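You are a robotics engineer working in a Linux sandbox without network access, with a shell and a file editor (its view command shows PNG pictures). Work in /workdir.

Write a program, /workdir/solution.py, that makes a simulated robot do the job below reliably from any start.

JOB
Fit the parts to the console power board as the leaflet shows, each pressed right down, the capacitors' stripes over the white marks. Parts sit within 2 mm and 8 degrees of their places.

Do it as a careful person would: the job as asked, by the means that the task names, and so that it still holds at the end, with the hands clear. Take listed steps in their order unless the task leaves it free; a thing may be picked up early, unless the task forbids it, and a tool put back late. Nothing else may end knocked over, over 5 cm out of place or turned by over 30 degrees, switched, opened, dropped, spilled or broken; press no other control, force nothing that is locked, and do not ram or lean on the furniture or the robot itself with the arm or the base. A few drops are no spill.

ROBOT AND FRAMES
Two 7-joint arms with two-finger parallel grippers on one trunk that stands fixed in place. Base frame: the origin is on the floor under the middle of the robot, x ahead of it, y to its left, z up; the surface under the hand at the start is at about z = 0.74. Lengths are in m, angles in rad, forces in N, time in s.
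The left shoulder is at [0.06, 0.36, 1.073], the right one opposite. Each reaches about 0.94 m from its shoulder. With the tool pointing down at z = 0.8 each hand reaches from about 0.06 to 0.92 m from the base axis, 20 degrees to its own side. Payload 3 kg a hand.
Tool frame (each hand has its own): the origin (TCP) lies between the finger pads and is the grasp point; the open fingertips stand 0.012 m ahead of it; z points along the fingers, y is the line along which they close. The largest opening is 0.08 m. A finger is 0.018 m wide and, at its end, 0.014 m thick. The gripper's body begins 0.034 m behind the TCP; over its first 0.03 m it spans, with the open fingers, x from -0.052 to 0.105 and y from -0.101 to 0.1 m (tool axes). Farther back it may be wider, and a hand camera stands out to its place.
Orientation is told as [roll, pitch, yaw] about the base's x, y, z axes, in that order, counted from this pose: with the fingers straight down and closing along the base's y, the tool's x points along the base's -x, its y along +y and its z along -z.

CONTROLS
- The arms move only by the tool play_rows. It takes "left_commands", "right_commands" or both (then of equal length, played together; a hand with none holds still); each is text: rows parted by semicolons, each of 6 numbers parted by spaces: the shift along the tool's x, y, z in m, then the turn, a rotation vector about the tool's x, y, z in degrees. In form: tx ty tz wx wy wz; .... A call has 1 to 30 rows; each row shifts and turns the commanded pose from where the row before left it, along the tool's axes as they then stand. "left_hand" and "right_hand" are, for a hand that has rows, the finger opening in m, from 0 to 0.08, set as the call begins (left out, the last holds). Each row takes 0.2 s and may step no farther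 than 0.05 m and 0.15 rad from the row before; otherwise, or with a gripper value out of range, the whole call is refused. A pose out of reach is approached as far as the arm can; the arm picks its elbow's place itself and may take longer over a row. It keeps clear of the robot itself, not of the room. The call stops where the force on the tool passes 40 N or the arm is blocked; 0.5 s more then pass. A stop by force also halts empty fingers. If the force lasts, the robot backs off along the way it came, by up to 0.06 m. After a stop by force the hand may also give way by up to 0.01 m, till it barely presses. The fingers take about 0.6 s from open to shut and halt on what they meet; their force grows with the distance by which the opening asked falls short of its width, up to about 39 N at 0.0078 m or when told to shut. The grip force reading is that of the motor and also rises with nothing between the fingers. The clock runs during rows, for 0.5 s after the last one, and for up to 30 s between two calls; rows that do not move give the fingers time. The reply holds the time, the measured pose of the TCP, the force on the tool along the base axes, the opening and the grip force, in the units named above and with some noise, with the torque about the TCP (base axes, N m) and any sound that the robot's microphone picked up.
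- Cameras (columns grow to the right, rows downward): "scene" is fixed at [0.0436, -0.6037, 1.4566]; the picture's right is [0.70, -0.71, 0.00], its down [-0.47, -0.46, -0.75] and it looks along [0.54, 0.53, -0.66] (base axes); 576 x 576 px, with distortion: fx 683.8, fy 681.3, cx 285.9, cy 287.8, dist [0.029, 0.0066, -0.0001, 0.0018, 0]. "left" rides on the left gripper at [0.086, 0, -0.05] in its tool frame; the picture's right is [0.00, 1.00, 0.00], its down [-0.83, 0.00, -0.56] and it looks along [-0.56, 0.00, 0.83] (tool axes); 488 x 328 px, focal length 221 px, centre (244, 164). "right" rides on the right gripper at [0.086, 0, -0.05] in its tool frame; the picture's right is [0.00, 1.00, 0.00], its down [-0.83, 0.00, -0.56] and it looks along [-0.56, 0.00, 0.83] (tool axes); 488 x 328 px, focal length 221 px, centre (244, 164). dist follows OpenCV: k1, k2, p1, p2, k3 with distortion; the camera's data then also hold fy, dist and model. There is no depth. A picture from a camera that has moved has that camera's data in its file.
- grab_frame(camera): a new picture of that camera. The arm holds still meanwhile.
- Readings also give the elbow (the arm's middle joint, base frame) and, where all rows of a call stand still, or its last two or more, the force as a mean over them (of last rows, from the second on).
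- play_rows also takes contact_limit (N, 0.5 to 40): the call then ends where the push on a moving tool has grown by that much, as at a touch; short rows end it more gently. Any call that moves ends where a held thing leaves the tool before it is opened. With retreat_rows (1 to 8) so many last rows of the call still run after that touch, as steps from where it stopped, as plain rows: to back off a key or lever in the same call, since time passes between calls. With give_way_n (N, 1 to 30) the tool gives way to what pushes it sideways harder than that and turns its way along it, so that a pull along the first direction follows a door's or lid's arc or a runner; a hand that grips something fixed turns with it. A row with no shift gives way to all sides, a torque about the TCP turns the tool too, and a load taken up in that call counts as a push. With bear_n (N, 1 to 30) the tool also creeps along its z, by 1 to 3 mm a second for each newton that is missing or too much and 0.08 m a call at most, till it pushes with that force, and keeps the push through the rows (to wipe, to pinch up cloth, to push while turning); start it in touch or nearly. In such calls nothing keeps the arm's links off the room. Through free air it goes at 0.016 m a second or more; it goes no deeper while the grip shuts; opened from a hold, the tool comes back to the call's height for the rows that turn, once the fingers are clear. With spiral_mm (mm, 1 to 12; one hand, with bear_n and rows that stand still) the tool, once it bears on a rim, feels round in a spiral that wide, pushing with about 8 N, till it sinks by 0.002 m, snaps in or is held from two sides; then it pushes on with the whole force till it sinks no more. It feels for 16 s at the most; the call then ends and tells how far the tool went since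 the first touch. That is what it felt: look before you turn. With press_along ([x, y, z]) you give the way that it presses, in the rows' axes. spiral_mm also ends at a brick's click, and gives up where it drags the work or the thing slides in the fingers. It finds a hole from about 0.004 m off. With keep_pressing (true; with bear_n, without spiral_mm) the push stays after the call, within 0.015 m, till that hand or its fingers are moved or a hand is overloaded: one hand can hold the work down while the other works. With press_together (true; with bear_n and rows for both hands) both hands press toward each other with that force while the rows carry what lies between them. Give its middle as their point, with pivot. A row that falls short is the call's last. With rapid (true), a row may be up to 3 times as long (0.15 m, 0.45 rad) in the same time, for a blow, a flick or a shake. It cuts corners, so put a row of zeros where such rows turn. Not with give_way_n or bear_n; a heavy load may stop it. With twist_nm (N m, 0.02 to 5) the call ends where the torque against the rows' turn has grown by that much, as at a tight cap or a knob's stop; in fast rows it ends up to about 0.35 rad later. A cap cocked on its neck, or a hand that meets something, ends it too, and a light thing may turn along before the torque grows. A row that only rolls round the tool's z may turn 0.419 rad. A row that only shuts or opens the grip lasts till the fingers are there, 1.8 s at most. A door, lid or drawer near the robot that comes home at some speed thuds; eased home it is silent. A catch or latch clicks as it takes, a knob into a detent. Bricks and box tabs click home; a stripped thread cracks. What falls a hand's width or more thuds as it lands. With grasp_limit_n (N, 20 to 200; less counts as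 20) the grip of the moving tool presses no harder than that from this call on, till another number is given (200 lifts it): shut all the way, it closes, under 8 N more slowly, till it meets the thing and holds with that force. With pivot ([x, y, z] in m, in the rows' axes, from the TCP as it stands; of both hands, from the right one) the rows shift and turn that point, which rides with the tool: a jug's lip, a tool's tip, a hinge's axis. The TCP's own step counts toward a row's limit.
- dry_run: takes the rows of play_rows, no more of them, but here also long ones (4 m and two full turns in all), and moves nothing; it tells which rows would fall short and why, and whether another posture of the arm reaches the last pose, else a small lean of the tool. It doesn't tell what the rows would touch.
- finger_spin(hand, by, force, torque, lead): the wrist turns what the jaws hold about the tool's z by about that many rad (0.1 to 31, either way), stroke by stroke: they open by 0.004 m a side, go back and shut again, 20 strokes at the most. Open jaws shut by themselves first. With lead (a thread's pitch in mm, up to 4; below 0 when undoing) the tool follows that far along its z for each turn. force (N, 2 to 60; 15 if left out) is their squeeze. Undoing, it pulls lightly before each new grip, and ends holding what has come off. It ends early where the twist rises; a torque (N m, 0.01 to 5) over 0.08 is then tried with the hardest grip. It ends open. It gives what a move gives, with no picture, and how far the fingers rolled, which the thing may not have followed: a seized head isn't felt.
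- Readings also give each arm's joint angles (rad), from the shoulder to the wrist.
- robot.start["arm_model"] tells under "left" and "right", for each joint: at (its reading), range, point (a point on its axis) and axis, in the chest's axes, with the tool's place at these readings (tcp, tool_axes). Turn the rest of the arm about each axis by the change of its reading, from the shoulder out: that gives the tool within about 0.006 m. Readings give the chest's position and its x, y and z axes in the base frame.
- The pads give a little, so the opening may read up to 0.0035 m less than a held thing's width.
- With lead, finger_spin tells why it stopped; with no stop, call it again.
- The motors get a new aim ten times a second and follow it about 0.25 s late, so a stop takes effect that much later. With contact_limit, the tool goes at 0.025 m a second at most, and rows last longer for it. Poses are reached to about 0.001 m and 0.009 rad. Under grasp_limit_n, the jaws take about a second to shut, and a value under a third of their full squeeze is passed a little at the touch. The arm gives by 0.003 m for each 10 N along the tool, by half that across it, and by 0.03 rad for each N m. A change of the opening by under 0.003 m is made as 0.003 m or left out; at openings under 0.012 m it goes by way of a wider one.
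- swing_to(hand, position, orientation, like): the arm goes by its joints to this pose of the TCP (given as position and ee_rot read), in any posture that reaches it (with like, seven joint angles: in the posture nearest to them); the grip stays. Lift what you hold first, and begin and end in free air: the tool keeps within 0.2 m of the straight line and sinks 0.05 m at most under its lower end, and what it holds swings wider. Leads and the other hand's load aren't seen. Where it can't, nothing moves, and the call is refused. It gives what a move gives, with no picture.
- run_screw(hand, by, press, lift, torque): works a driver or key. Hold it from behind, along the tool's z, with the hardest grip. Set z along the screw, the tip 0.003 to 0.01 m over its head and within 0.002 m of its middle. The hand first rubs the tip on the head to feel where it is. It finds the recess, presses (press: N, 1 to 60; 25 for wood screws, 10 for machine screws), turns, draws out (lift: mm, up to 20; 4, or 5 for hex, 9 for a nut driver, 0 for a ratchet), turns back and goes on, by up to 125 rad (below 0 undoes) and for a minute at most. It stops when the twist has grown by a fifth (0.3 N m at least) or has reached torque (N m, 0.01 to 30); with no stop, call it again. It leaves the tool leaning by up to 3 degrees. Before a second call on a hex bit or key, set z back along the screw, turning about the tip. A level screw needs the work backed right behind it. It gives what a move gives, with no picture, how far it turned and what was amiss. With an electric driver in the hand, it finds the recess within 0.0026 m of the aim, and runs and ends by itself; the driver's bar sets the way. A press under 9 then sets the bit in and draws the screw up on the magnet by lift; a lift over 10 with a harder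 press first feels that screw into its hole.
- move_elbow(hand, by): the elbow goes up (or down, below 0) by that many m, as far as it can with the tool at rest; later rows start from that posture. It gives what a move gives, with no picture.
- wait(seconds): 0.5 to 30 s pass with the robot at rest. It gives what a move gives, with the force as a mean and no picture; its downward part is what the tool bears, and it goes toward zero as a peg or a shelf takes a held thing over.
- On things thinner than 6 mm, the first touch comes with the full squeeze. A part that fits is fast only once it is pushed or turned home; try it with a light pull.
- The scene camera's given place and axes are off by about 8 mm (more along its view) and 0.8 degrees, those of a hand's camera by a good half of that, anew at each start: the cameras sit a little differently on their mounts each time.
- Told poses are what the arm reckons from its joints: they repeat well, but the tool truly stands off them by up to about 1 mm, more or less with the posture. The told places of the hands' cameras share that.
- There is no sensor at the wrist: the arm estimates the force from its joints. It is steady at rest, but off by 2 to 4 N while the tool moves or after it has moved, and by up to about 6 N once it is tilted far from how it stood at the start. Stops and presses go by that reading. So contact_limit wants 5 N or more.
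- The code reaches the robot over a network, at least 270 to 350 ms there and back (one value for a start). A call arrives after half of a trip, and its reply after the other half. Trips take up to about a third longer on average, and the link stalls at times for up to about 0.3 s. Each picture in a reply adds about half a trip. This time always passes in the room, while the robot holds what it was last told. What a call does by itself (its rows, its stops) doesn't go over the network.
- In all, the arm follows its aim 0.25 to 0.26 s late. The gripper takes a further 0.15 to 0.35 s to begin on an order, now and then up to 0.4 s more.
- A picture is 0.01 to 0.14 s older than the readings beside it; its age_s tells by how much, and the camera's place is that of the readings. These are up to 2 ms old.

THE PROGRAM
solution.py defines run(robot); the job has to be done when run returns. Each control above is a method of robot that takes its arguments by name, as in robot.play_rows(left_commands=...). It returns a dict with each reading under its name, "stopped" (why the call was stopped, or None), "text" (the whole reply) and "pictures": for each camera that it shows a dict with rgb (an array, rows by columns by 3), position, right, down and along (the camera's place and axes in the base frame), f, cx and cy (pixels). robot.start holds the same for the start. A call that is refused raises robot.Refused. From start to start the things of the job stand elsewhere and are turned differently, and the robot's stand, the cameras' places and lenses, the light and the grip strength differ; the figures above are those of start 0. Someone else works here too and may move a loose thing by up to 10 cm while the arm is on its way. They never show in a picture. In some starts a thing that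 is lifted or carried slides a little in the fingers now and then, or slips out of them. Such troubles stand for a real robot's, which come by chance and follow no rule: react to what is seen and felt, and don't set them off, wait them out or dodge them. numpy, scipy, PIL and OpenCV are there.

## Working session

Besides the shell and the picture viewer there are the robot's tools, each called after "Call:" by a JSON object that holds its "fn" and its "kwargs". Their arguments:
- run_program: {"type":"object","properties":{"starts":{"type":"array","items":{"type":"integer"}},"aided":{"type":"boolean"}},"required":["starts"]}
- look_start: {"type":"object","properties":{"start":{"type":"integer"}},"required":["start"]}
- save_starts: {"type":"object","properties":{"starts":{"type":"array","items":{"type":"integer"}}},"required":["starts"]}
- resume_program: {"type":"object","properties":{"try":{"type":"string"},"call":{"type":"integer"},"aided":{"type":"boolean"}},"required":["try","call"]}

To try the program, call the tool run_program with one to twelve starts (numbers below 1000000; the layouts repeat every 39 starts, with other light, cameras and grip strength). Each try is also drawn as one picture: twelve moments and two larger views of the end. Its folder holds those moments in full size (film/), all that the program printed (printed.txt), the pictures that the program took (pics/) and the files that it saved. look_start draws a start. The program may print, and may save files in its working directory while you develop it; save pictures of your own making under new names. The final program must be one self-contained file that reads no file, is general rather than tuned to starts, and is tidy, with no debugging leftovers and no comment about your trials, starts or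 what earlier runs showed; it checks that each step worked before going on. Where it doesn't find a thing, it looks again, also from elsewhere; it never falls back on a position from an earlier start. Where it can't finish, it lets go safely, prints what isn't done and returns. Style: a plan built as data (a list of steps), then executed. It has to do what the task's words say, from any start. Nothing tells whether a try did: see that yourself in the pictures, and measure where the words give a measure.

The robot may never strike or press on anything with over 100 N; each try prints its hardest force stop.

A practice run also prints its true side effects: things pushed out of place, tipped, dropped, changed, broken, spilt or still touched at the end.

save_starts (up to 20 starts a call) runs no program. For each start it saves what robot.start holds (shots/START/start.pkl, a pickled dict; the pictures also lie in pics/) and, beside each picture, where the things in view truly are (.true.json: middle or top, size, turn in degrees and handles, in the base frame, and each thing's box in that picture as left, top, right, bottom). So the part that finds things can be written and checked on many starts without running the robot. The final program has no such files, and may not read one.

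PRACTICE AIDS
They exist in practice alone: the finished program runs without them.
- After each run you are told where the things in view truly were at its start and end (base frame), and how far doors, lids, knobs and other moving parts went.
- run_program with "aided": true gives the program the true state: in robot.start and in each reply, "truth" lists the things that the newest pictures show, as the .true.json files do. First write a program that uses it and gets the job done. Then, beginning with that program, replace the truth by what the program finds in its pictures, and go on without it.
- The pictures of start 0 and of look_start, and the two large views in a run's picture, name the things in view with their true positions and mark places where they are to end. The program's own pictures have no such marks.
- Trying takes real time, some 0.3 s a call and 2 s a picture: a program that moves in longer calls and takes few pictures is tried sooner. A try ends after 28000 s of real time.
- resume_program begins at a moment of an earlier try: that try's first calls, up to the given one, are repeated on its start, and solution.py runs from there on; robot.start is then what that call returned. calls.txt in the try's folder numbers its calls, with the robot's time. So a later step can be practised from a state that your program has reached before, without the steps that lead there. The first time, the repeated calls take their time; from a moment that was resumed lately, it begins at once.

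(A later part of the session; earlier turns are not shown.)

```bash
cd /workdir && cat src/80_work.py src/85_fitter.py src/99_run.py
```

```text
# ----------------------------------------------------------------------- travelling and looking

# Views of the board for calibrating a camera: pitch and yaw of the tool, and distance.
CALIBRATION_VIEWS = ((0, 0, 0.21), (12, 70, 0.17), (5, 0, 0.14), (12, -70, 0.17), (25, 0, 0.19))
# Views that cover the table: camera place beside the tray's middle, pitch of the tool.
SURVEY_VIEWS = {
    "left": ((0.0, 0.0, 12), (-0.17, 0.0, 12), (-0.34, 0.02, 12), (-0.34, -0.13, 25), (-0.17, -0.13, 25)),
    "right": ((0.0, -0.13, 25), (0.17, -0.13, 25), (0.34, -0.13, 25), (0.34, 0.02, 12), (0.17, 0.0, 12)),
}
TABLE_REGION = ((0.0, 0.04), (0.456, 0.22))
FINGER_BIAS = np.array([0.9, 0.0, -0.1]) * MM


class Worker:
    """Moves the hands about the bench without touching anything, and keeps track of what is on it."""

    def __init__(self, robot):
        self.rig = Rig(robot)
        self.arms = list(self.rig.arms.values())
        self.bench = None

    def route(self, arm, goal, opening=None):
        """A path to a pose that keeps clear of everything, or None."""
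        start, body, other = arm.aim, arm.solids(), self.rig.other(arm)
        if opening is not None:
            body += finger_solids(max(opening, arm.opening), min(opening, arm.opening))
        groups = [other.solids().at(other.tool)] + ([self.bench.obstacles()] if self.bench else [])
        rooms = [np.clip(gaps(body, [start, goal], group).min() - 1 * MM, -5 * MM, 20 * MM) for group in groups]
        detours = [()]
        if self.bench:
            table, front = self.bench.tray[2, 3], self.bench.tray[0, 3] - 0.03
            for height in (table + 0.10, table + 0.17):
                up, down = (shifted(T, max(0.0, height - T[2, 3]) * Z) for T in (start, goal))
                back, forth = (shifted(T, min(0.0, front - T[0, 3]) * X) for T in (up, down))
                detours += [(down,), (up,), (up, down), (up, forth, down), (up, back, down), (up, back, forth, down)]
            out, lead = (T @ pose(-0.07 * Z) for T in (start, goal))
            hub = pose((max(0.5, front), 0.2 * arm.side, table + 0.22), pointing())
            detours += [(out,), (lead,), (out, lead), (hub,), (hub, lead), (out, hub), (out, hub, lead), (up, hub, down)]
        for share, corners in itertools.product((1.0, 0.4), detours):
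            path, joints, last = [], arm.joints, start
            for corner in (*corners, goal):
                if distance(last, corner) < 1e-6 and angle_between(last, corner) < 0.01:
                    continue
                leg, fine = arm.sweep(last, joints[6], corner), arm.sweep(last, joints[6], corner, 0.012, 6)
                if any(gaps(body, fine, group).min() < min(room, share * room) for group, room in zip(groups, rooms)):
                    break
                joints, last = arm.chain.follow(joints, leg), corner
                if joints is None:
                    break
                path += [*leg, corner]
            else:
                return path[:-1] or [goal]
        return None

    def go(self, arm, goal, opening=None):
        """Travel to a pose in free air; the other hand, if empty, first gets out of the way."""
        other = self.rig.other(arm)
        if not other.load and (other.side * (other.tool[1, 3] - goal[1, 3]) < 0.36 or other.side * other.tool[1, 3] < 0.2):
            self.park(other)
        self.travel(arm, goal, opening)

    def park(self, arm):
        if distance(arm.tool, arm.park) > 0.02:
            self.travel(arm, arm.park, OPEN)

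    def travel(self, arm, goal, opening=None):
        path = self.route(arm, goal, opening)
        if path is None:
            raise Trouble(f"no clear way for the {arm.hand} hand")
        self.rig.move(arm, path, opening)

    def look_from(self, arm, goal):
        """A picture from a pose, or None if the hand cannot get there."""
        if np.isinf(arm.strain_at(goal)):
            return None
        if self.bench and gaps(HAND_BODY + finger_solids(OPEN), goal, self.bench.obstacles())[0] < 12 * MM:
            return None
        try:
            self.go(arm, goal, OPEN)
        except Trouble as trouble:
            trace("  no view:", trouble)  # DBG
            return None
        return self.rig.look(arm)

    def look_around(self, arm, point, yaw, distances, count=2):
        """Pictures of a point from different sides, as near to either side of this yaw as there is room."""
        views, yaws = [], []
        wrist = yaw_and_lean(arm.aim)[0]
        first = 1 if nearest_turn(wrist, yaw) > yaw else -1
        for away, offset in itertools.product(distances, (55, -55, 30, -30, 90, -90, 0, 130, -130, 180)):
            angle = yaw + first * offset
            if len(views) < count and all(abs(nearest_turn(angle - taken, 0)) > 50 for taken in yaws):
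                view = self.look_from(arm, viewpoint(point, away, pointing(angle)))
                if view:
                    views.append(self.bench.backdrop(view))
                    yaws.append(angle)
        return views

    def survey(self, arm, yaw=0):
        """Pictures of this arm's half of the table."""
        views = [self.look_from(arm, viewpoint(apply(self.bench.tray, (u, v, 0.25)), 0, pointing(yaw, pitch)))
                 for u, v, pitch in SURVEY_VIEWS[arm.hand]]
        return [view for view in views if view]

    def find_board(self):
        """Search for the board, from one place after another."""
        for x, y in ((0.42, 0.0), (0.36, -0.2), (0.36, 0.2), (0.46, 0.0)):
            arm = self.rig.arms["left" if y >= 0 else "right"]
            view = self.look_from(arm, pose((x, y, 1.0), pointing()))
            if view:
                board, score = search_board(view, 0.765)
                if score > 0.35 and (sighting := sight_board(view, board)):
                    position, x_axis = sighting[2][:3, 3], sighting[2][:3, 0]
                    return pose((*position[:2], board[2, 3]), frame(Z, x_axis))
        raise Trouble("the board is nowhere to be seen")

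    def get_bearings(self):
        """Find the board, calibrate the cameras on it and map the table."""
        for arm in self.arms:
            self.rig.move(arm, straight(arm.aim, shifted(arm.aim, (min(0.0, 0.45 - arm.aim[0, 3]), 0, 0.02))))
        self.bench = Bench(self.find_board())
        board = self.bench.board
        close, wide = [], []
        for arm in self.arms:
            close += [self.look_from(arm, viewpoint(apply(board, (0, -0.01, 0)), away, pointing(yaw, pitch)))
                      for pitch, yaw, away in CALIBRATION_VIEWS]
            wide += self.survey(arm)
        self.take_stock([view for view in close if view], wide)

    def take_stock(self, close, wide):
        board = self.bench.board
        sightings = [(view, *sighting[:2]) for view in close + wide[::3] if (sighting := sight_board(view, board))]
        for arm in self.arms:
            if sum(view.hand == arm.hand for view, _, _ in sightings) < 2:
                raise Trouble(f"the {arm.hand} camera did not make out the board")
            arm.card = mat_colour([view for view in close + wide if view.hand == arm.hand])
            _state["cards"][arm.hand] = arm.card  # DBG
        for view in close + wide:
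            view.colours = balanced(view.rgb, self.rig.arms[view.hand].card, True)
        fingers = {}
        for _ in range(2):
            board, mounts = calibrate(sightings, board, fingers)
            for view in close + wide:
                view.camera = view.told @ mounts[view.hand]
            fingers = fingers or {hand: grasp_point([view for view in close if view.hand == hand]) for hand in HANDS}
        for arm in self.arms:
            arm.mount = mounts[arm.hand]
        for view in close + wide:
            view.hidden = finger_nearness(view, view.tool, view.opening)
        trace("board", board[:3, 3] * 1e3, np.degrees(to_vector(board)[3:]), len(sightings), [to_vector(m) * 1e3 for m in mounts.values()])  # DBG
        self.bench = Bench(pose(board[:3, 3], frame(Z, board[:3, 0])))
        self.bench.locate_tray(wide)
        self.bench.locate_leaflet(wide)
        trace("tray", to_vector(inverse(board) @ self.bench.tray) * 1e3, "leaflet", to_vector(inverse(board) @ self.bench.leaflet) * 1e3)  # DBG
        self.bench.discover([self.bench.backdrop(view) for view in close + wide], *TABLE_REGION)


def grasp_point(views):
    """Where a hand's grasp point is told to be, and where its fingers show it, in its camera's frame."""
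    told, seen = [], []
    for view in views:
        bare = replace(view, hidden=np.zeros_like(view.hidden))
        T, _ = fit_shape(finger_shape(view.opening), view.tool, [bare], (3, 3, 3, 0.01, 0.01, 0.01), stages=(2, 2, 1, 1, 0, 0))
        told.append(apply(inverse(view.told), view.tool[:3, 3]))
        seen.append(apply(inverse(view.camera) @ T, -FINGER_BIAS))
    return np.median(told, 0), np.median(seen, 0)


# ------------------------------------------------------------------------- handling the parts

TOUCH = 7.0                 # N, the least push that the arms tell from their own noise
PRESS = 25.0                # N, to push a part home
HOVER = 36 * MM             # of a part's underside over the board, before it goes down
MOST_MOVES = 10             # for one footprint


def in_hand(arm, view):
    """A view in the frame of the tool that holds a part, with that hand's fingers hiding what they cover."""
    hidden = view.hidden if view.hand == arm.hand else np.maximum(view.hidden, finger_nearness(view, arm.tool, arm.opening))
    return replace(view, camera=inverse(arm.tool) @ view.camera, hidden=hidden, ground=None)


def grip_freedom(load):
    """How a part may sit between two flat pads: options for fitting it in the tool frame."""
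    spin = 15 if KINDS[load.name].round else 0.5
    return {"axes": frame(load.pose[:3, 2], np.cross(Y, load.pose[:3, 2])), "spread": (4, 1, 4, 0.5, 3, spin)}


def held_grasp(arm):
    return Grasp(inverse(arm.load.pose), round(arm.span + 0.8 * MM, 4), 1.0)


class Fitter(Worker):
    """Takes the parts from the table, turns them over between the hands and presses them into the board."""

    def fit(self, place):
        """Work towards one footprint, move by move, until its part is home."""
        planner = Planner(self.bench, self.arms, place)
        for _ in range(MOST_MOVES):
            try:
                self.advance(planner)
            except Trouble as trouble:
                trace("TROUBLE", trouble)  # DBG
                self.recover()
            if place in self.bench.fitted:
                return
        raise Trouble(f"the {PLACES[place][0]} did not go into {place}")

    def advance(self, planner):
        """Make the move that the state of the hands calls for."""
        name = PLACES[planner.place][0]
        arm = next((arm for arm in self.arms if arm.load), None)
        if arm is None:
            parts = [part for part in self.bench.loose if part.name == name]
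            return self.fetch(planner, parts) if parts else self.search(name)
        if arm.load.name == name:
            if seatings(self.bench, arm, planner.place, [held_grasp(arm)], 0.3 * MM):
                return self.insert(arm, planner.place)
            taker = self.rig.other(arm)
            cost, giving, taking = best_pair([held_grasp(arm)], planner.finals[taker.hand], 1.8 * MM)
            meeting = meeting_pose(self.bench, arm, giving, taker, taking) if cost < planner.detour else None
            if meeting is not None:
                return self.hand_over(arm, meeting, taking, planner.finals[taker.hand])
        return self.set_down(arm, planner)

    def recover(self):
        """Get both hands up into free air."""
        for arm in self.arms:
            if gaps(arm.solids(), arm.tool, self.bench.obstacles())[0] < 10 * MM:
                self.rig.play(arm, straight(arm.aim, shifted(arm.aim, 0.05 * Z), 0.01))

    def search(self, name):
        """Look for a part: first round where one went missing, then all over the table."""
        bench, point, self.rig.lost_at = self.bench, self.rig.lost_at, None
        trace("search", name, point)  # DBG
        if point is not None:
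            point = np.r_[point[:2], bench.tray[2, 3]]
            views = self.look_around(self.nearest_arm(point), point, 0, (0.24, 0.3), 3)
            bench.discover(views, apply(inverse(bench.tray), point)[:2], (0.16, 0.16))
        else:
            views = [bench.backdrop(view) for arm in self.arms for view in self.survey(arm)]
            bench.loose = []
            bench.discover(views, *TABLE_REGION)

    def nearest_arm(self, point):
        return self.rig.arms["left" if point[1] > 0 else "right"]

    def fetch(self, planner, parts):
        """Have a close look at the handiest of these parts, then pick it up or make room for that."""
        (_, arm, grasp), part = min(((planner.choose(part), part) for part in parts), key=lambda option: option[0][0])
        point = part.middle
        yaw = yaw_and_lean(part.pose @ grasp.pose)[0] if grasp else 0
        views = self.look_around(arm or self.nearest_arm(point), point, yaw, (0.135, 0.18, 0.24))
        keep("review", views, before=part, bench=self.bench)  # DBG
        part = self.bench.review(views, part)
        if part is None:
            self.rig.lost_at = point
            raise Trouble("the part is not where it was")
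        cost, arm, grasp = planner.choose(part)
        trace("fetch", planner.place, round(cost, 1), arm and arm.hand, grasp and (grasp.pose[:3, 3] * 1e3, grasp.pose[:3, 2], round(grasp.hold, 2), grasp.opening))  # DBG
        if grasp:
            self.pick(arm, part, grasp)
        else:
            self.drag(part, planner)

    def pick(self, arm, part, grasp):
        rig, bench = self.rig, self.bench
        self.go(arm, part.pose @ grasp.pose @ pose(-APPROACH * Z), grasp.opening)
        view = bench.backdrop(rig.look(arm))
        if bench.best_views([view], part.middle):
            fresh = fitted_part(part.name, part.pose, [view], spread=(3, 3, 0.3, 0.5, 0.5, 5), stages=(2, 1, 1, 0, 0))
            keep("hover", [view], before=part, after=fresh)  # DBG
            trace("  hover", (fresh.middle - part.middle) * 1e3, round(angle_between(fresh.pose, part.pose), 1), round(fresh.gain), round(fresh.share, 2))  # DBG
            if np.linalg.norm(fresh.middle - part.middle) > 4 * MM or fresh.share < 0.35 * part.share:
                raise Trouble("the part has moved")
            part.pose = fresh.pose
        goal = part.pose @ grasp.pose
        try:
            self.close_in(arm, goal)
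            self.take_hold(arm, part.name, part.pose, grasp)
        except Trouble:
            self.let_go(arm, grasp.opening)
            raise
        bench.loose.remove(part)
        rig.slide(arm, shifted(arm.aim, 0.055 * Z))

    def close_in(self, arm, goal):
        """Bring open fingers round a part, feeling for anything in their way."""
        self.rig.slide(arm, goal @ pose(-24 * MM * Z))
        self.rig.settle(arm, goal @ pose(-24 * MM * Z))
        reply = self.rig.play(arm, straight(arm.aim, goal, 0.005), contact_limit=TOUCH)
        trace("  close in", to_vector(inverse(goal) @ arm.tool)[:3] * 1e3)  # DBG
        if reply["stopped"] and distance(arm.tool, goal) > 2.5 * MM:
            raise Trouble("the fingers met something on their way")
        if not reply["stopped"]:
            self.rig.settle(arm, goal)

    def take_hold(self, arm, name, part_pose, grasp):
        """Shut the fingers and make sure that the part is between them."""
        self.rig.grip(arm, 0.0)
        trace("  grip", round(arm.opening * 1e3, 1), "of", grasp.width * 1e3)  # DBG
        if not 0.6 * grasp.width - 1 * MM < arm.opening < grasp.width + 3 * MM:
            raise Trouble("the fingers did not meet the part")
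        x, _, z = (inverse(arm.tool) @ part_pose @ grasp.pose)[:3, 3]
        arm.load, arm.span = Part(name, pose((x, 0, z)) @ inverse(grasp.pose)), arm.opening

    def let_go(self, arm, opening):
        """Open the fingers this far and draw them back."""
        arm.load = None
        self.rig.grip(arm, opening)
        self.rig.slide(arm, arm.aim @ pose(-APPROACH * Z))

    def measure(self, arm, views, thorough):
        """Bring the pose of a held part up to date from views in its holder's frame."""
        before, freedom = arm.load, grip_freedom(arm.load)
        part = fitted_part(before.name, before.pose, views, **freedom)
        part = best_way_round(part, views, **freedom) if thorough else part
        trace("  measure", to_vector(part.pose @ inverse(before.pose))[3:] * 57.3, (part.middle - before.middle) * 1e3, round(part.gain), round(part.share, 2))  # DBG
        keep("measure", views, before=before, after=part, tool=arm.tool, opening=arm.opening, hand=arm.hand, thorough=thorough)  # DBG
        arm.load = part

    def hand_over(self, giver, meeting, taking, choices):
        """Pass a part to the other hand, which takes it from its top."""
        rig, taker = self.rig, self.rig.other(giver)
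        self.go(giver, meeting @ inverse(giver.load.pose))
        ready = meeting @ taking.pose @ pose(-APPROACH * Z)
        asides = [ready @ pose((0, side * 0.045, -0.01)) for side in (1, -1)]
        room = gaps(HAND_BODY + finger_solids(OPEN), asides, giver.solids().at(giver.tool) + self.bench.obstacles(), 0.06)
        views = []
        for stop in (asides[np.argmax(room)], ready):
            self.travel(taker, stop, taking.opening)
            views.append(in_hand(giver, rig.look(taker, False)))
        self.measure(giver, views, False)
        part_pose = giver.tool @ giver.load.pose
        choices = [grasp for grasp in choices if angle_between(part_pose @ grasp.pose, taker.aim) < 50]
        _, _, taking = best_pair([held_grasp(giver)], within_reach(taker, choices, part_pose), 1.2 * MM)
        if taking is None:
            raise Trouble("the part sits otherwise in the fingers than was planned")
        goal = part_pose @ taking.pose
        trace("hand over", taking.pose[:3, 3] * 1e3, taking.pose[:3, 1], round(taking.hold, 2))  # DBG
        self.travel(taker, goal @ pose(-APPROACH * Z), taking.opening)
        try:
            self.close_in(taker, goal)
            self.take_hold(taker, giver.load.name, part_pose, taking)
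        except Trouble:
            self.let_go(taker, taking.opening)
            raise
        self.let_go(giver, max(giver.span + 8 * MM, NARROWEST))

    def inspect(self, arm):
        """Show a held part to the other hand's camera from two sides."""
        viewer, side = self.rig.other(arm), arm.side
        point = apply(self.bench.tray, (0, -0.05, 0.125))
        stances = [turn(X, -50 * side) @ pointing(yaw * side) for yaw in (-40, 40)]
        rotation = turn(X, 52 * side) @ pointing(-75 * side)
        sight = turn(X, 40 * side) @ -Z
        first, second = (pose(point - stance @ arm.load.pose[:3, 3], stance) for stance in stances)
        self.go(arm, first)
        self.travel(viewer, pose(point - 0.115 * sight - rotation @ CAMERA_PLACE, rotation), OPEN)
        views = [in_hand(arm, self.rig.look(viewer, False))]
        self.travel(arm, second)
        self.measure(arm, views + [in_hand(arm, self.rig.look(viewer, False))], True)

    def has_slid(self, arm, view):
        """Whether the holder's own picture shows the part elsewhere in the fingers than it is thought to be."""
        own, corners = in_hand(arm, view), KINDS[arm.load.name].shape.corners
        part = fitted_part(arm.load.name, arm.load.pose, [own], stages=(2, 1, 1, 0, 0), **grip_freedom(arm.load))
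        before, after = (own.project(apply(T, corners))[0] for T in (arm.load.pose, part.pose))
        shift = np.linalg.norm(np.mean(after - before, 0))
        keep("slide", [own], before=arm.load, after=part, tool=arm.tool)  # DBG
        trace("  slide", round(shift, 1), (part.middle - arm.load.middle) * 1e3, to_vector(part.pose @ inverse(arm.load.pose))[3:] * 57.3, round(part.share, 2))  # DBG
        return shift > 4

    def insert(self, arm, place):
        """Set the held part on its footprint and press it home."""
        rig, bench = self.rig, self.bench
        self.inspect(arm)
        ways = seatings(bench, arm, place, [held_grasp(arm)], 0.3 * MM)
        if not ways:
            raise Trouble("the part sits otherwise in the fingers than was planned")
        grasp, seat = ways[0]
        self.go(arm, shifted(seat @ grasp.pose, HOVER * Z))
        view = rig.look(arm, False)
        if self.has_slid(arm, view):
            raise Trouble("the part has slid in the fingers")
        view = bench.backdrop(view)
        outline = draw(KINDS[arm.load.name].shape, inverse(view.camera) @ arm.tool @ arm.load.pose, view.lens, (0, 0, *view.hidden.shape[::-1]))[1]
        view.hidden = np.maximum(view.hidden, outline)
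        half = (np.array(KINDS[arm.load.name].size[:2]) / 2 + 3) * MM
        offset, score = match_print(view, bench.board, np.array(PLACES[place][1]) * MM, half, 5 * MM)
        keep("footprint", [view], bench=bench, place=place)  # DBG
        trace("  footprint", offset * 1e3, round(score, 2))  # DBG
        goal = shifted(seat @ grasp.pose, bench.board[:3, :2] @ offset * (score > 0.5))
        rig.slide(arm, shifted(goal, 26 * MM * Z))
        rig.settle(arm, shifted(goal, 26 * MM * Z))
        if not rig.play(arm, straight(arm.aim, shifted(goal, 9 * MM * Z), 0.005), contact_limit=TOUCH)["stopped"]:
            rig.settle(arm, shifted(goal, 8.5 * MM * Z))
        trace("  above", (arm.tool[:3, 3] - goal[:3, 3]) * 1e3)  # DBG
        reply = rig.play(arm, [arm.aim] * 3, bear_n=PRESS, spiral_mm=4, press_along=list(-arm.aim[2, :3]))
        depth = arm.tool[2, 3] - goal[2, 3]
        trace("  pressed", (arm.tool[:3, 3] - goal[:3, 3]) * 1e3, arm.force)  # DBG
        if depth > 3 * MM and "snap" not in reply["text"]:
            rig.slide(arm, shifted(arm.aim, HOVER * Z))
            raise Trouble("the pins did not find their holes")
        self.let_go(arm, grasp.opening)
        bench.fitted.append(place)
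        trace("FITTED", place)  # DBG

    def set_down(self, arm, planner):
        """Lay the held part on a free patch of the mat, turned so that it is easy to take again."""
        bench, load = self.bench, arm.load
        body, obstacles = part_solids(load.name), bench.obstacles()
        spots = [apply(bench.tray, (u, v, 0)) for v in (-0.108, -0.05, 0.02) for u in np.arange(-0.29, 0.3, 0.029)]
        spots = [spot for spot in spots if gaps(solid(32, 32, (1, 60), round=True), pose(spot), obstacles)[0] > 0]
        spots.sort(key=lambda spot: abs(spot[1] - 0.08 * arm.side))
        options = []
        for spot, rotation in itertools.product(spots[:4], resting_grips(load)):
            lying = pose(rotation=rotation) @ load.pose
            placed = body.at(lying)
            lowest = np.min(placed.centres[:, 2] - placed.reach(np.eye(3))[:, 2])
            goal = pose(spot - (*apply(lying, KINDS[load.name].middle)[:2], lowest), rotation)
            if gaps(HAND_BODY, goal, obstacles)[0] < 6 * MM or np.isinf(arm.strain_at(goal)):
                continue
            part = Part(load.name, goal @ load.pose)
            options.append((planner.choose(part)[0] if load.name == PLACES[planner.place][0] else 0, goal, part))
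            if options[-1][0] < 1.5 or len(options) > 7:
                break
        if not options:
            raise Trouble("there is no free place to lay the part")
        cost, goal, part = min(options, key=lambda option: option[0])
        trace("set down", round(cost, 1), apply(inverse(bench.tray), part.middle) * 1e3)  # DBG
        self.go(arm, shifted(goal, 0.04 * Z))
        self.rig.slide(arm, shifted(goal, 0.012 * Z))
        self.rig.play(arm, straight(arm.aim, goal, 0.004) + [goal], contact_limit=TOUCH)
        bench.loose.append(part)
        planner.detour += SET_DOWN_COST
        self.let_go(arm, min(arm.span + 16 * MM, OPEN))

    def drag(self, part, planner):
        """Slide a part that the fingers cannot get round to a freer place, with a fingertip on top of it."""
        kind, bench = KINDS[part.name], self.bench
        obstacles, body = bench.obstacles(part), part_solids(part.name, False)
        if kind.round and abs(part.pose[2, 2]) < 0.7:
            directions = [side * frame(Z, part.pose[:3, 2])[:, 0] for side in (1, -1)]
        else:
            directions = [turn(Z, angle) @ X for angle in range(0, 360, 45)]
        hand = HAND_BODY + finger_solids(0.0)
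        top = part.middle + body.at(part.pose).reach(np.eye(3))[0, 2] * Z
        options = []
        for direction, length in itertools.product(directions, (0.03, 0.06, 0.1)):
            shifts = [direction * length * share for share in np.linspace(0, 1, 11)]
            room = gaps(body, [shifted(part.pose, shift + 3 * MM * Z) for shift in shifts], obstacles)
            if room.min() < min(room[0], 0) - 1 * MM:
                continue
            for lean, yaw in itertools.product((0, 15, -15, 30, -30), range(0, 360, 20)):
                rotation = pointing(yaw, lean)
                start = pose(top - rotation @ (-6 * MM * np.sign(lean), 0, TIP), rotation)
                arm = self.nearest_arm(top)
                if (gaps(hand, [shifted(start, shift) for shift in shifts], obstacles).min() > 3 * MM
                        and all(np.isfinite(arm.strain_at(shifted(start, shift))) for shift in shifts[::10])):
                    cost = min(planner.cost(part, shifted(part.pose, shifts[-1])), 20)
                    options.append((cost + 10 * length * (1 if cost < 20 else -1), start, shifts[-1]))
                    break
        if not options:
            raise Trouble(f"the {part.name} cannot be got at")
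        cost, start, shift = min(options, key=lambda option: option[0])
        trace("drag", round(cost, 1), shift * 1e3, yaw_and_lean(start))  # DBG
        self.go(arm, shifted(start, 0.04 * Z), 0.0)
        self.rig.slide(arm, shifted(start, 0.008 * Z))
        self.rig.play(arm, straight(arm.aim, shifted(start, -3 * MM * Z), 0.003), contact_limit=5.0)
        self.rig.play(arm, straight(arm.aim, shifted(arm.aim, shift), 0.005), bear_n=6.0, press_along=list(-arm.aim[2, :3]))
        part.pose = shifted(part.pose, shift)
        self.rig.slide(arm, shifted(arm.aim, 0.04 * Z))


# ----------------------------------------------------------------------------------- the plan

PLAN = [
    ("get_bearings",),
    ("fit", "J2"), ("fit", "J1"),
    ("fit", "C1"), ("fit", "RV1"),
    ("fit", "D1"),
    ("fit", "L1"),
    ("fit", "T1"),
    ("fit", "C5"), ("fit", "C4"), ("fit", "C6"),
    ("fit", "Q1"),
    ("fit", "C2"), ("fit", "C3"),
]


def run(robot):
    fitter = Fitter(robot)
    for skill, *arguments in PLAN:
        try:
            getattr(fitter, skill)(*arguments)
        except Trouble as trouble:
            print(trouble)
            trace("GAVE UP", trouble)  # DBG
    for arm in fitter.arms:
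        fitter.park(arm)
```

```bash
cd /workdir && cat harness.py off.py tr.sh build.sh rp.py sk.py
```

```text
# ---- development harness
import pickle as _pickle, time as _time, traceback as _traceback
np.set_printoptions(precision=2, suppress=True, linewidth=200)
_state = {"calls": 0, "t": 0.0, "rgb": {}, "cards": {}}


def trace(*words):
    with open("trace.txt", "a") as f:
        print(f"[{_state['calls']} {_state['t']:.0f}s cpu{_time.process_time():.0f}]", *words, file=f)


def keep(tag, views, **things):
    import zlib
    slim = []
    for v in views:
        d = dict(vars(v))
        d["call"] = _state["rgb"][zlib.crc32(v.rgb[::7, ::7].tobytes())]
        d["rgb"] = None
        d["even"] = float(np.std(v.colours[..., 1] / (v.rgb[..., 1] + 1e-3), where=v.rgb[..., 1] > 20)) > 1e-4
        d["card"] = _state["cards"][v.hand]
        d["colours"] = None
        d["hidden"] = v.hidden.astype(np.float16)
        slim.append(d)
    for k, t in things.items():
        if isinstance(t, Part):
            things[k] = dict(vars(t))
        if isinstance(t, Bench):
            things[k] = {**vars(t), "loose": [dict(vars(p)) for p in t.loose]}
    with open("keep.pkl", "ab") as f:
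        _pickle.dump(zlib.compress(_pickle.dumps((tag, _state["calls"], slim, things))), f)


class _Proxy:
    def __init__(self, robot):
        self._robot, self.Refused, self._log = robot, robot.Refused, open("log.pkl", "wb")
        self.start = self._keep("start", {}, robot.start)

    def _keep(self, name, args, reply):
        slim = dict(reply)
        slim["pictures"] = {c: {**p, "rgb": cv2.imencode(".png", p["rgb"])[1]} for c, p in (reply.get("pictures") or {}).items()}
        if name == "grab_frame":
            import zlib
            _state["rgb"][zlib.crc32(reply["pictures"][args["camera"]]["rgb"][::7, ::7].tobytes())] = _state["calls"]
        _pickle.dump((name, args, slim), self._log)
        self._log.flush()
        _state["t"] = reply.get("time", _state["t"])
        if reply.get("stopped") or "heard" in reply.get("text", ""):
            trace("   reply:", str(reply.get("stopped"))[:110], [l for l in reply["text"].split("\n") if "heard" in l or "went" in l])
        return {k: v for k, v in reply.items() if k != "truth"}

    def __getattr__(self, name):
        def call(**args):
            _state["calls"] += 1
            try:
                return self._keep(name, args, getattr(self._robot, name)(**args))
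            except self.Refused as e:
                _pickle.dump((name, args, {"refused": str(e)}), self._log)
                raise
        return call


_run = run


def run(robot):
    cv2.setNumThreads(1)
    try:
        _run(_Proxy(robot))
    except Exception:
        trace(_traceback.format_exc())
        print(_traceback.format_exc()[-100:])
    trace("end")
import pickle, time, sys
from core import *
import core
np.set_printoptions(precision=2,suppress=True,linewidth=170)
def mkview(c,r):
    p=r['pictures'][c]; rd=r['read']
    R=np.column_stack([p['right'],p['down'],p['along']]); u,_,vt=np.linalg.svd(R)
    told=pose(p['position'],u@vt)
    tool=pose(rd[c+'_position'],Rotation.from_euler('xyz',rd[c+'_ee_rot']).as_matrix()@FINGERS_DOWN)
    return View(c,p['rgb'],np.array([p['f'],p['cx'],p['cy']]),told,told.copy(),tool,rd[c+'_opening'])
def load(run):
    L=pickle.load(open(f'/workdir/runs/{run}/log.pkl','rb'))
    return [(t,mkview(c,r),r) for t,c,r in L if c!='scene']
def calib(L,verbose=False):
    V=[v for t,v,r in L if t=='board']
    t0=time.time(); board,sc=search_board(V[0],0.765)
    if verbose: print('search',board[:3,3]*1e3,np.degrees(np.arctan2(board[1,0],board[0,0])),sc,time.time()-t0)
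    S=[]
    for v in V:
        s=sight_board(v,board)
        if s: S.append((v,s[0],s[1]))
        if verbose: print(v.hand,s and (len(s[0]),s[2][:3,3]*1e3,np.std(v.project(apply(s[2],s[0]))[0]-s[1]).round(2)))
    if verbose: print(time.time()-t0)
    board,m=calibrate(S,board)
    for t,v,r in L: v.camera=v.told@m[v.hand]
    for h in HANDS:
        if any(v.hand==h for v in V):
            card=mat_colour([v for v in V if v.hand==h])
            for t,v,r in L:
                if v.hand==h: v.colours=balanced(v.rgb,card,True)
    if verbose: print('board',board[:3,3]*1e3,np.degrees(to_vector(board)[3:]),{h:to_vector(x)*[1e3,1e3,1e3,57.3,57.3,57.3] for h,x in m.items()},time.time()-t0)
    return board,m,S
def overlay(v,items,centre,half=50,sc=4,plain=False):
    u=np.round(v.project(centre)[0]).astype(int); x0,y0=u[0]-half,u[1]-half
    M=np.array([[sc,0,(0.5-x0)*sc-0.5],[0,sc,(0.5-y0)*sc-0.5]],float)
    im=cv2.warpAffine(v.rgb,M,(2*half*sc,2*half*sc),flags=cv2.INTER_CUBIC)
    im=(255*(im/255.)**0.7).astype(np.uint8)[...,::-1].copy()
    if not plain:
      for shape,T in items:
        lab,_=draw(shape,inverse(v.camera)@T,v.lens,(x0,y0,2*half,2*half),sc)
        e=(lab!=np.roll(lab,1,0))|(lab!=np.roll(lab,1,1))
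        im[e]=(0.35*im[e]+0.65*np.array((255,0,255))).astype(np.uint8)
    return cv2.rotate(im,cv2.ROTATE_180)
def sheet(ims,n,name='v/a.png'):
    ims=list(ims)
    while len(ims)%n: ims.append(np.zeros_like(ims[0]))
    cv2.imwrite('/workdir/'+name,np.vstack([np.hstack(ims[i:i+n]) for i in range(0,len(ims),n)]))
def readlog(run):
    out=[]
    with open(f'/workdir/runs/{run}/log.pkl','rb') as f:
        while True:
            try: out.append(pickle.load(f))
            except EOFError: return out
def unpack(r):
    r=dict(r); r['pictures']={c:{**p,'rgb':cv2.imdecode(p['rgb'],1)} for c,p in r.get('pictures',{}).items()}
    return r
class Replay:
    class Refused(Exception): pass
    def __init__(s,run,strict=True):
        s.log=readlog(run); s.start=unpack(s.log[0][2]); s.i=0; s.strict=strict
    def __getattr__(s,name):
        def call(**a):
            s.i+=1
            if s.i>=len(s.log): raise KeyboardInterrupt('end of log')
            n,b,r=s.log[s.i]
            if n!=name or (s.strict and a!=b): raise KeyboardInterrupt(f'diverged at {s.i}: {n} {str(b)[:100]} / {name} {str(a)[:100]}')
            if 'refused' in r: raise s.Refused(r['refused'])
            return unpack(r)
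        return call
def views_of(run):
    out=[];last=None
    for i,(n,a,r) in enumerate(readlog(run)):
        if n=='grab_frame':
            v=mkview(a['camera'],{**unpack(r),'read':last}); v.call=i; out.append(v)
        elif 'left_position' in r: last=r
    return out
def truth_of(run):
    D={}
    for n,a,r in readlog(run):
        for t in r.get('truth',[]):
            old=[k for k in D if k[0]==t['name'] and np.linalg.norm(np.subtract(k[1],t['centre']))<0.015]
            for k in old: del D[k]
            D[t['name'],tuple(t['centre'])]=t
    return list(D.values())
import zlib
def kept(run,tags=None):
    log=readlog(run); out=[]
    with open(f'/workdir/runs/{run}/keep.pkl','rb') as f:
        while True:
            try: tag,call,slim,things=pickle.loads(zlib.decompress(pickle.load(f)))
            except EOFError: return out
            if tags and tag not in tags: continue
            V=[]
            for d in slim:
                c,card,even=d.pop('call'),d.pop('card'),d.pop('even')
                v=View(**d); v.rgb=cv2.imdecode(log[c][2]['pictures'][v.hand]['rgb'],1); v.hidden=v.hidden.astype(np.float32)
                v.colours=balanced(v.rgb,card,even); v.call=c; v.card=card; v.truth=log[c][2].get('truth'); V.append(v)
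            for k,t in things.items():
                if isinstance(t,dict) and 'name' in t: things[k]=Part(**t)
                elif isinstance(t,dict) and 'board' in t:
                    B=Bench(t['board']); vars(B).update(t); B.loose=[Part(**p) for p in t['loose']]; things[k]=B
            out.append((tag,call,V,things))
#!/bin/sh
# tr.sh RUN [from] [count]
grep -v -E "spot|^  |^$" /workdir/runs/$1/trace.txt | sed -e 's/np.float64//g; s/array//g; s/ cpu[0-9]*//; s/  */ /g' | awk -v f=${2:-0} '{split(substr($1,2),a," "); if (a[1]+0>=f) print}' | head -${3:-40} | cut -c1-170
#!/bin/sh
# core.py: importable offline; solution.py: with harness (dev) or stripped (final)
cd /workdir; cat src/*.py > core.py; printf '\n\ndef trace(*words):\n    print(*words)\n\n\ndef keep(*a, **k):\n    pass\n\n\n_state = {"cards": {}}\n' >> core.py
if [ "$1" = final ]; then cat src/*.py | grep -v '# DBG' > solution.py; else cat src/*.py harness.py > solution.py; fi
from off import *
cv2.setNumThreads(1)
def replay(run,until=None,quiet=True):
    """run the plan on a log until the first Trouble after call `until` or divergence"""
    rp=Replay(run,True); F=Fitter(rp)
    class Stop(BaseException): pass
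    def tr(*a):
        if not quiet or rp.i>=(until or 0): print(rp.i,*a)
        if until and rp.i>=until and a[0]=='TROUBLE': raise Stop()
    core.trace=tr
    try:
        for skill,*args in PLAN: getattr(F,skill)(*args)
    except (Stop,KeyboardInterrupt) as e: print('stop',rp.i,e)
    return F
# sk.py RUN TAG [calls..]: overlay kept fits
from off import *
run,tag=sys.argv[1:3]; calls=[int(a) for a in sys.argv[3:]]
ims=[]
for t,call,V,th in kept(run,[tag]):
    if calls and call not in calls: continue
    p=th.get('after',th.get('before'))
    for v in V:
        ims.append(overlay(v,[],p.middle,50,3,True)); ims.append(overlay(v,[(KINDS[p.name].shape,p.pose)],p.middle,50,3))
        cv2.putText(ims[-2],str(call),(3,14),0,0.5,(0,255,255))
sheet(ims[:16],4)
```

```bash
cd /workdir && ./tr.sh 011_start0 162 80 | grep -v settle | cut -c1-220 | uniq | head -70; echo ======; ./tr.sh 011_start4 47 200 | grep -v settle | cut -c1-200 | uniq | head -120
```

```text
[164 361s] slide 1.9 [0.37 0.43 0.42] [ 0.18 2.4 -0.03] 0.73
[164 361s] footprint [-0.24 -0.6 ] 0.75
[170 369s] above [-0.69 0.13 9.02]
[171 372s] reply: stopped in row 3 (right hand): it sank and bears again, or is held from two sides; the commanded pose is now t ['the right tool went since the first tou
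[171 372s] pressed [0.21 0.93 0.12] [-0.6 -0.2 -0.5]
[173 376s] FITTED C1
[173 376s] no view: no clear way for the right hand
[173 376s] Traceback (most recent call last):
[173 376s] end
======
[51 102s] ways 277 [229, 212, 203] 229 180
[51 102s] review output connector -> output connector [349.1 -52.68 753.5 ] [ 1. 0.01 -0.01] 277 277 0.59
[51 102s] fetch J2 1.0 left (([ 9.8 , -0. , 1.63]), ([-0.98, 0. , 0.21]), (0.72), (0.036))
[53 108s] hover [-0.14 0.45 0.02] 0.4 288 0.64
[57 114s] close in [ 0.63 -0.21 -0.57]
[59 117s] grip 25.7 of 26.0
[65 134s] measure [-0. -0.2 -0.17] [ 0.5 0.48 -2.03] 191 0.6
[65 134s] hand over [ 0. 0. 15.5] [-1. 0. 0.] 0.94
[70 141s] close in [-0.82 0.8 -0.14]
[73 145s] grip 13.3 of 14.0
[81 166s] ways 133 [132, 114, 122] 132 180
[81 166s] measure [0.06 0.61 0.04] [0.42 1.32 0.3 ] 133 0.53
[84 174s] slide 1.5 [ 1.8 -0.66 -1.7 ] [-0.08 -0.74 -0.02] 0.55
[84 174s] footprint [-0.81 0.58] 0.38
[88 180s] above [-0.29 0.36 8.05]
[89 184s] reply: stopped in row 3 (right hand): it sank and bears again, or is held from two sides; the commanded pose is now t ['the right tool went since the first touc
[89 184s] pressed [ 0.01 0.06 -0.75] [0. 1.8 0.2]
[91 188s] FITTED J2
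[95 196s] ways 255 [198, 207, 208] 207 175
[95 196s] review mains connector -> mains connector [377.85 187.46 757.01] [ 1. -0.01 -0.04] 256 255 0.45
[95 196s] fetch J1 0.3 right (([ 6.8 , -0. , 3.13]), ([-0.98, 0. , 0.21]), (1.0), (0.038))
[97 203s] hover [-0.18 0.28 -0.08] 0.3 272 0.49
[101 209s] close in [0.1 0.11 0.11]
[102 211s] grip 23.6 of 24.0
[108 224s] measure [ 0.09 -0.63 0.08] [-3.49 -1.2 0.56] 95 0.2
[108 224s] hand over [ 0. 0. 14.5] [-1. 0. 0.] 1.0
[112 231s] close in [ 0.3 0.62 -0.62]
[114 234s] grip 17.3 of 18.0
[122 252s] ways 90 [91, 100, 99] 100 179
[122 252s] measure [ -0.32 179.49 -0.26] [-1.53 3.34 -2.25] 100 0.38
[122 252s] TROUBLE the part sits otherwise in the fingers than was planned
[122 252s] set down 0.1 [-261. -108. 8.]
[126 263s] reply: stopped in row 2 (left hand): the force on the tool changed by as much as was asked; the commanded pose now li []
[133 281s] ways 206 [162, 148, 115, 70, 133, 137, 171, 44, 183] 184 179
[133 281s] review mains connector -> large capacitor [311.58 167.74 755.45] [-0.25 0.95 0.18] 142 206 0.27
[133 281s] TROUBLE the part is not where it was
[138 299s] ways 109 [108, 93, 102] 106 180
[138 299s] review mains connector -> mains connector [313.85 166.55 763.39] [-0.02 0.02 1. ] 95 109 0.19
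[138 299s] fetch J1 0.0 right (([ 0., 0., 16.]), ([ 0., 0., -1.]), (1.0), (0.038))
[140 308s] hover [-0.48 0.44 -0.03] 1.0 146 0.26
[144 314s] close in [-0.21 0.41 0.25]
[145 316s] grip 23.6 of 24.0
[151 329s] ways 92 [66, 77, 80] 77 178
[151 329s] measure [-0.06 0.52 -0. ] [-0.29 0.35 0.02] 92 0.28
[154 338s] slide 3.9 [-1.39 -0.3 3.34] [-0.07 1.15 0.05] 0.46
[154 338s] footprint [ 0.16 -0.21] 0.78
[160 346s] above [-0.44 0.8 8.98]
[161 350s] reply: stopped in row 3 (right hand): it sank and bears again, or is held from two sides; the commanded pose is now t ['the right tool went since the first tou
[161 350s] pressed [-0.14 0.4 -0.32] [-0.7 0.2 1.8]
[163 354s] FITTED J1
[168 367s] ways 414 [394, 394] 393 178
[168 367s] review film capacitor -> film capacitor [ 538.96 -292.25 753.66] [-0.02 1. 0. ] 414 414 0.75
[168 367s] fetch C1 2.6 right (([0. , 8.5, 9.5]), ([-0., -1., -0.]), (0.98), (0.04))
[170 376s] hover [-0.29 -0.31 -0.05] 0.8 431 0.77
[174 382s] close in [ 0.59 -0.04 0.41]
[177 386s] grip 25.4 of 26.0
[178 388s] set down 1.4 [ 0. -108. 5.5]
[181 396s] reply: stopped in row 5 (right hand): the force on the tool changed by as much as was asked; the commanded pose now l []
[188 414s] ways 397 [388, 388] 388 179
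[188 414s] review film capacitor -> film capacitor [315.2 -89.78 752.76] [ 0.02 1. -0.04] 397 397 0.68
[188 414s] fetch C1 0.9 left (([ 0. , 11.3 , 6.13]), ([-0. , -0.98, 0.21]), (0.54), (0.04))
[190 419s] hover [ 0.49 -0.38 -0.01] 0.2 379 0.73
[193 424s] close in [ 0.14 0.62 -0.45]
[196 428s] grip 25.4 of 26.0
[202 444s] measure [ 0.2 -1.53 -0.04] [ 1.1 0.01 -1.33] 236 0.7
[202 444s] hand over [ 0. 0. 19.] [-0. -1. 0.] 1.0
[205 449s] close in [-0.08 -0.1 0.33]
[206 452s] grip 10.4 of 11.0
[214 473s] ways 194 [182, 182] 183 180
[214 473s] measure [ 0.15 0.14 -0.01] [0.19 0.4 0.23] 194 0.58
[217 482s] slide 0.9 [-0.88 0. 0.12] [ 0.03 0.04 -0.03] 0.71
[217 482s] footprint [ 0.24 -0.2 ] 0.76
[222 489s] above [-0.42 0.37 8.57]
[223 497s] reply: stopped in row 3 (right hand): it sank and bears again, or is held from two sides; the commanded pose is now t ['the right tool went since the first tou
[223 497s] pressed [ 1.28 -1.63 -0.93] [1.6 0. 0.9]
[225 501s] FITTED C1
[229 509s] ways 125 [112, 112] 112 179
[229 509s] review disc varistor -> disc varistor [364.96 129.77 766.2 ] [-0.08 0.02 1. ] 125 125 0.66
[229 509s] fetch RV1 0.1 right (([ 0., 0., 18.]), ([ 0., 0., -1.]), (1.0), (0.02))
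[231 515s] hover [-0.22 -0.03 -0.01] 1.4 53 0.49
[234 520s] close in [0.15 0.51 0.29]
[237 524s] grip 5.6 of 6.0
[243 537s] ways 35 [36, 36] 36 180
[243 537s] measure [-179.85 0.11 -5.92] [-0.63 -0.19 -0.56] 36 0.44
[243 537s] TROUBLE the part sits otherwise in the fingers than was planned
[243 537s] set down 2.2 [ 0. -108. 10.]
[247 553s] reply: stopped in row 4 (right hand): the force on the tool changed by as much as was asked; the commanded pose now l []
[254 571s] ways 165 [142, 142] 143 175
[254 571s] review disc varistor -> disc varistor [313.66 -72.61 750.99] [0.14 0.97 0.18] 1 165 0.61
[254 571s] fetch RV1 inf None None
[254 571s] drag 6.8 [-100. 0. 0.] ((0.0), ([ 0., -0., 0.]))
[258 586s] reply: stopped in row 4 (right hand): the force on the tool changed by as much as was asked; the commanded pose now l []
[259 589s] reply: stopped in row 10 (right hand): the force on the tool passed its limit at 40 N (the readings are from after th []
[265 605s] ways 30 [20, -500, -500] 21 178
[265 605s] review disc varistor -> transformer [200.3 -83. 755.97] [-0.24 -0.12 -0.96] -63 30 0.03
[265 605s] TROUBLE the part is not where it was
[270 623s] ways 171 [145, 145] 146 178
[270 623s] review disc varistor -> disc varistor [305.2 -70.89 751.21] [ 0.06 1. -0.02] 172 171 0.64
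[270 623s] fetch RV1 7.4 left (([ 0. , 11.5, 6.5]), ([-0., -1., 0.]), (0.31), (0.041))
[273 635s] hover [-0.18 1.11 -0.03] 0.9 159 0.58
[277 641s] close in [ 0.32 -0.35 -0.15]
[278 643s] grip 18.7 of 27.0
[279 645s] set down 5.9 [-261. -108. 3.]
[287 666s] no view: no clear way for the right hand
[287 666s] TROUBLE the part is not where it was
[287 666s] no view: no clear way for the right hand
[287 666s] Traceback (most recent call last):
[287 666s] end
```

```bash
cd /workdir && cat t18.py; python3 t18.py 011_start0 76 77 78 79 80 88 89 90 91 92 93 133 134 135 173; tail -22 runs/011_start0/trace.txt | cut -c1-150 | grep -A20 Traceback
```

```text
from off import *
log=readlog(sys.argv[1])
for c in map(int,sys.argv[2:]):
    n,a,r=log[c]
    print(c,n,{k:(v if len(str(v))<40 else str(v).count(';')+1) for k,v in a.items()})
    if 'left_position' in r:
        for h in HANDS: print('   ',h,np.array(r[h+'_position'])*1e3,np.degrees(r[h+'_ee_rot']).round(),np.array(r[h+'_joint angles']),'elbow',np.array(r[h+'_elbow']),'F',r[h+'_contact_force'],r[h+'_opening'])
76 grab_frame {'camera': 'right'}
77 play_rows {'left_commands': 13}
    left [474.5 -76.1 884.9] [-43.  29.  28.] [ 0.25  0.42  0.52  2.18  1.59  0.45 -0.1 ] elbow [0.24 0.27 1.33] F [-1.4, 0.4, 1.2] 0.0255
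    right [ 496.1 -175.2  864.7] [ 18.  50. -67.] [-0.75  0.38  0.93  2.48  1.18  0.65  0.39] elbow [ 0.22 -0.42  1.35] F [2.1, -2.1, -1.2] 0.0798
78 grab_frame {'camera': 'right'}
79 play_rows {'right_commands': 15, 'right_hand': 0.08}
    left [474.5 -76.1 884.7] [-42.  29.  28.] [ 0.26  0.42  0.52  2.18  1.59  0.44 -0.08] elbow [0.24 0.27 1.33] F [-0.8, 0.8, 1.9] 0.0255
    right [ 498.1 -449.7 1009.9] [0. 0. 0.] [-0.99 -0.31  0.78  2.48  0.28  0.91 -0.41] elbow [ 0.09 -0.29  1.39] F [-0.7, 0.3, 1.1] 0.0798
80 play_rows {'left_commands': 21}
    left [ 567.3 -186.5  820.8] [  0.  -1. -90.] [ 0.77  0.93  0.07  1.31 -0.06  0.9  -0.73] elbow [0.27 0.15 1.2 ] F [-0.5, 2.4, 0.4] 0.0255
    right [ 498.2 -449.6 1009.9] [ 0.  0. -0.] [-0.99 -0.3   0.78  2.48  0.28  0.91 -0.41] elbow [ 0.09 -0.29  1.39] F [-0.1, -0.1, 1.2] 0.0798
88 play_rows {'left_commands': 6}
    left [ 567.4 -186.7  829.7] [  0.  -1. -90.] [ 0.76  0.91  0.08  1.31 -0.07  0.92 -0.72] elbow [0.27 0.15 1.2 ] F [-2.3, 2.0, -0.9] 0.0366
    right [ 498.2 -449.5 1009.8] [ 0.  0. -0.] [-0.99 -0.3   0.78  2.48  0.28  0.91 -0.41] elbow [ 0.09 -0.3   1.39] F [0.6, -0.4, 1.1] 0.0798
89 play_rows {'left_commands': 21, 'left_hand': 0.08}
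    left [ 500.1  450.8 1008.5] [0. 0. 0.] [ 0.24 -0.23 -0.44  2.48 -0.13  0.88 -0.11] elbow [0.07 0.39 1.4 ] F [-1.4, 1.0, -0.1] 0.0795
    right [ 498.3 -449.2 1009.9] [ 0.  0. -0.] [-0.99 -0.3   0.78  2.48  0.28  0.91 -0.41] elbow [ 0.09 -0.3   1.39] F [0.4, -0.8, -0.2] 0.0798
90 play_rows {'right_commands': 20, 'right_hand': 0.08}
    left [ 500.1  450.5 1008.6] [0. 0. 0.] [ 0.24 -0.23 -0.44  2.48 -0.13  0.88 -0.11] elbow [0.07 0.39 1.4 ] F [-1.2, 1.9, -0.1] 0.0795
    right [363.4 143.2 812.7] [ 0.  0. 32.] [-1.39 -0.7   2.41  2.03  0.73  0.69  0.  ] elbow [ 0.07 -0.1   1.27] F [-0.9, -1.8, -1.0] 0.0798
91 grab_frame {'camera': 'right'}
92 play_rows {'right_commands': 24, 'right_hand': 0.08}
    left [ 500.1  450.4 1008.7] [0. 0. 0.] [ 0.24 -0.23 -0.43  2.48 -0.13  0.88 -0.11] elbow [0.07 0.39 1.4 ] F [-1.8, 3.0, 0.5] 0.0795
    right [ 498.3 -449.  1010.7] [0. 0. 0.] [-0.88 -0.28  0.67  2.48  0.23  0.9  -0.38] elbow [ 0.08 -0.31  1.4 ] F [-1.6, -1.4, -0.6] 0.0798
93 play_rows {'left_commands': 11, 'left_hand': 0.08}
    left [327.3 177.2 895.8] [  0.   0. -55.] [ 0.69 -0.32 -0.11  2.96 -0.07  0.51 -0.31] elbow [0.05 0.38 1.4 ] F [0.5, 2.5, 0.7] 0.0795
    right [ 498.1 -449.3 1010.8] [ 0. -0.  0.] [-0.88 -0.28  0.66  2.48  0.23  0.9  -0.38] elbow [ 0.08 -0.31  1.39] F [-1.6, -2.7, -1.2] 0.0798
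133 play_rows {'right_commands': 15, 'right_hand': 0.08}
    left [474.4 -79.4 881.4] [-42.  30.  29.] [ 0.98  0.39 -0.25  2.18  1.74  0.68 -0.05] elbow [0.19 0.21 1.33] F [-0.5, 1.1, 2.4] 0.0171
    right [ 499.4 -449.9 1010.6] [ 0. -0.  0.] [-2.37  0.38  2.18  2.47 -0.39  0.93  0.09] elbow [ 0.05 -0.46  1.38] F [-0.6, -0.2, 0.5] 0.0795
134 play_rows {'left_commands': 21}
    left [463.1 -79.3 928.3] [-14. -89. -76.] [ 0.91  0.44 -0.35  2.31  2.16  1.44 -2.71] elbow [0.21 0.22 1.33] F [-3.7, 0.7, 1.0] 0.0171
    right [ 499.6 -449.7 1010.6] [ 0. -0.  0.] [-2.36  0.38  2.18  2.47 -0.38  0.93  0.09] elbow [ 0.06 -0.46  1.38] F [-0.5, 0.2, -0.4] 0.0795
135 play_rows {'left_commands': 2}
    left [463.  -79.5 928.5] [-15. -89. -75.] [ 0.91  0.44 -0.35  2.31  2.16  1.44 -2.71] elbow [0.21 0.22 1.33] F [-3.7, 0.7, 1.1] 0.0171
    right [ 499.6 -449.7 1010.6] [ 0. -0.  0.] [-2.36  0.38  2.18  2.47 -0.38  0.93  0.09] elbow [ 0.06 -0.46  1.38] F [-0.6, 0.2, -0.5] 0.0795
173 play_rows {'right_commands': 6}
    left [ 500.2  450.6 1009.3] [-0.  0.  0.] [ 1.   -0.53 -1.16  2.45 -0.57  1.01  0.23] elbow [0.05 0.51 1.36] F [-1.0, 2.1, -0.5] 0.0801
    right [606.5  -1.9 829.4] [ 1. -0. 90.] [-1.94 -0.81  2.43  1.76  0.69  0.85 -1.4 ] elbow [ 0.21 -0.13  1.25] F [0.6, -1.3, 0.1] 0.021
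```

```bash
cd /workdir && python3 sk.py 011_start0 measure 118 132 && cp v/a.png v/b.png && python3 sk.py 011_start4 measure 108 122 151 243
```

```text
(no output)
```

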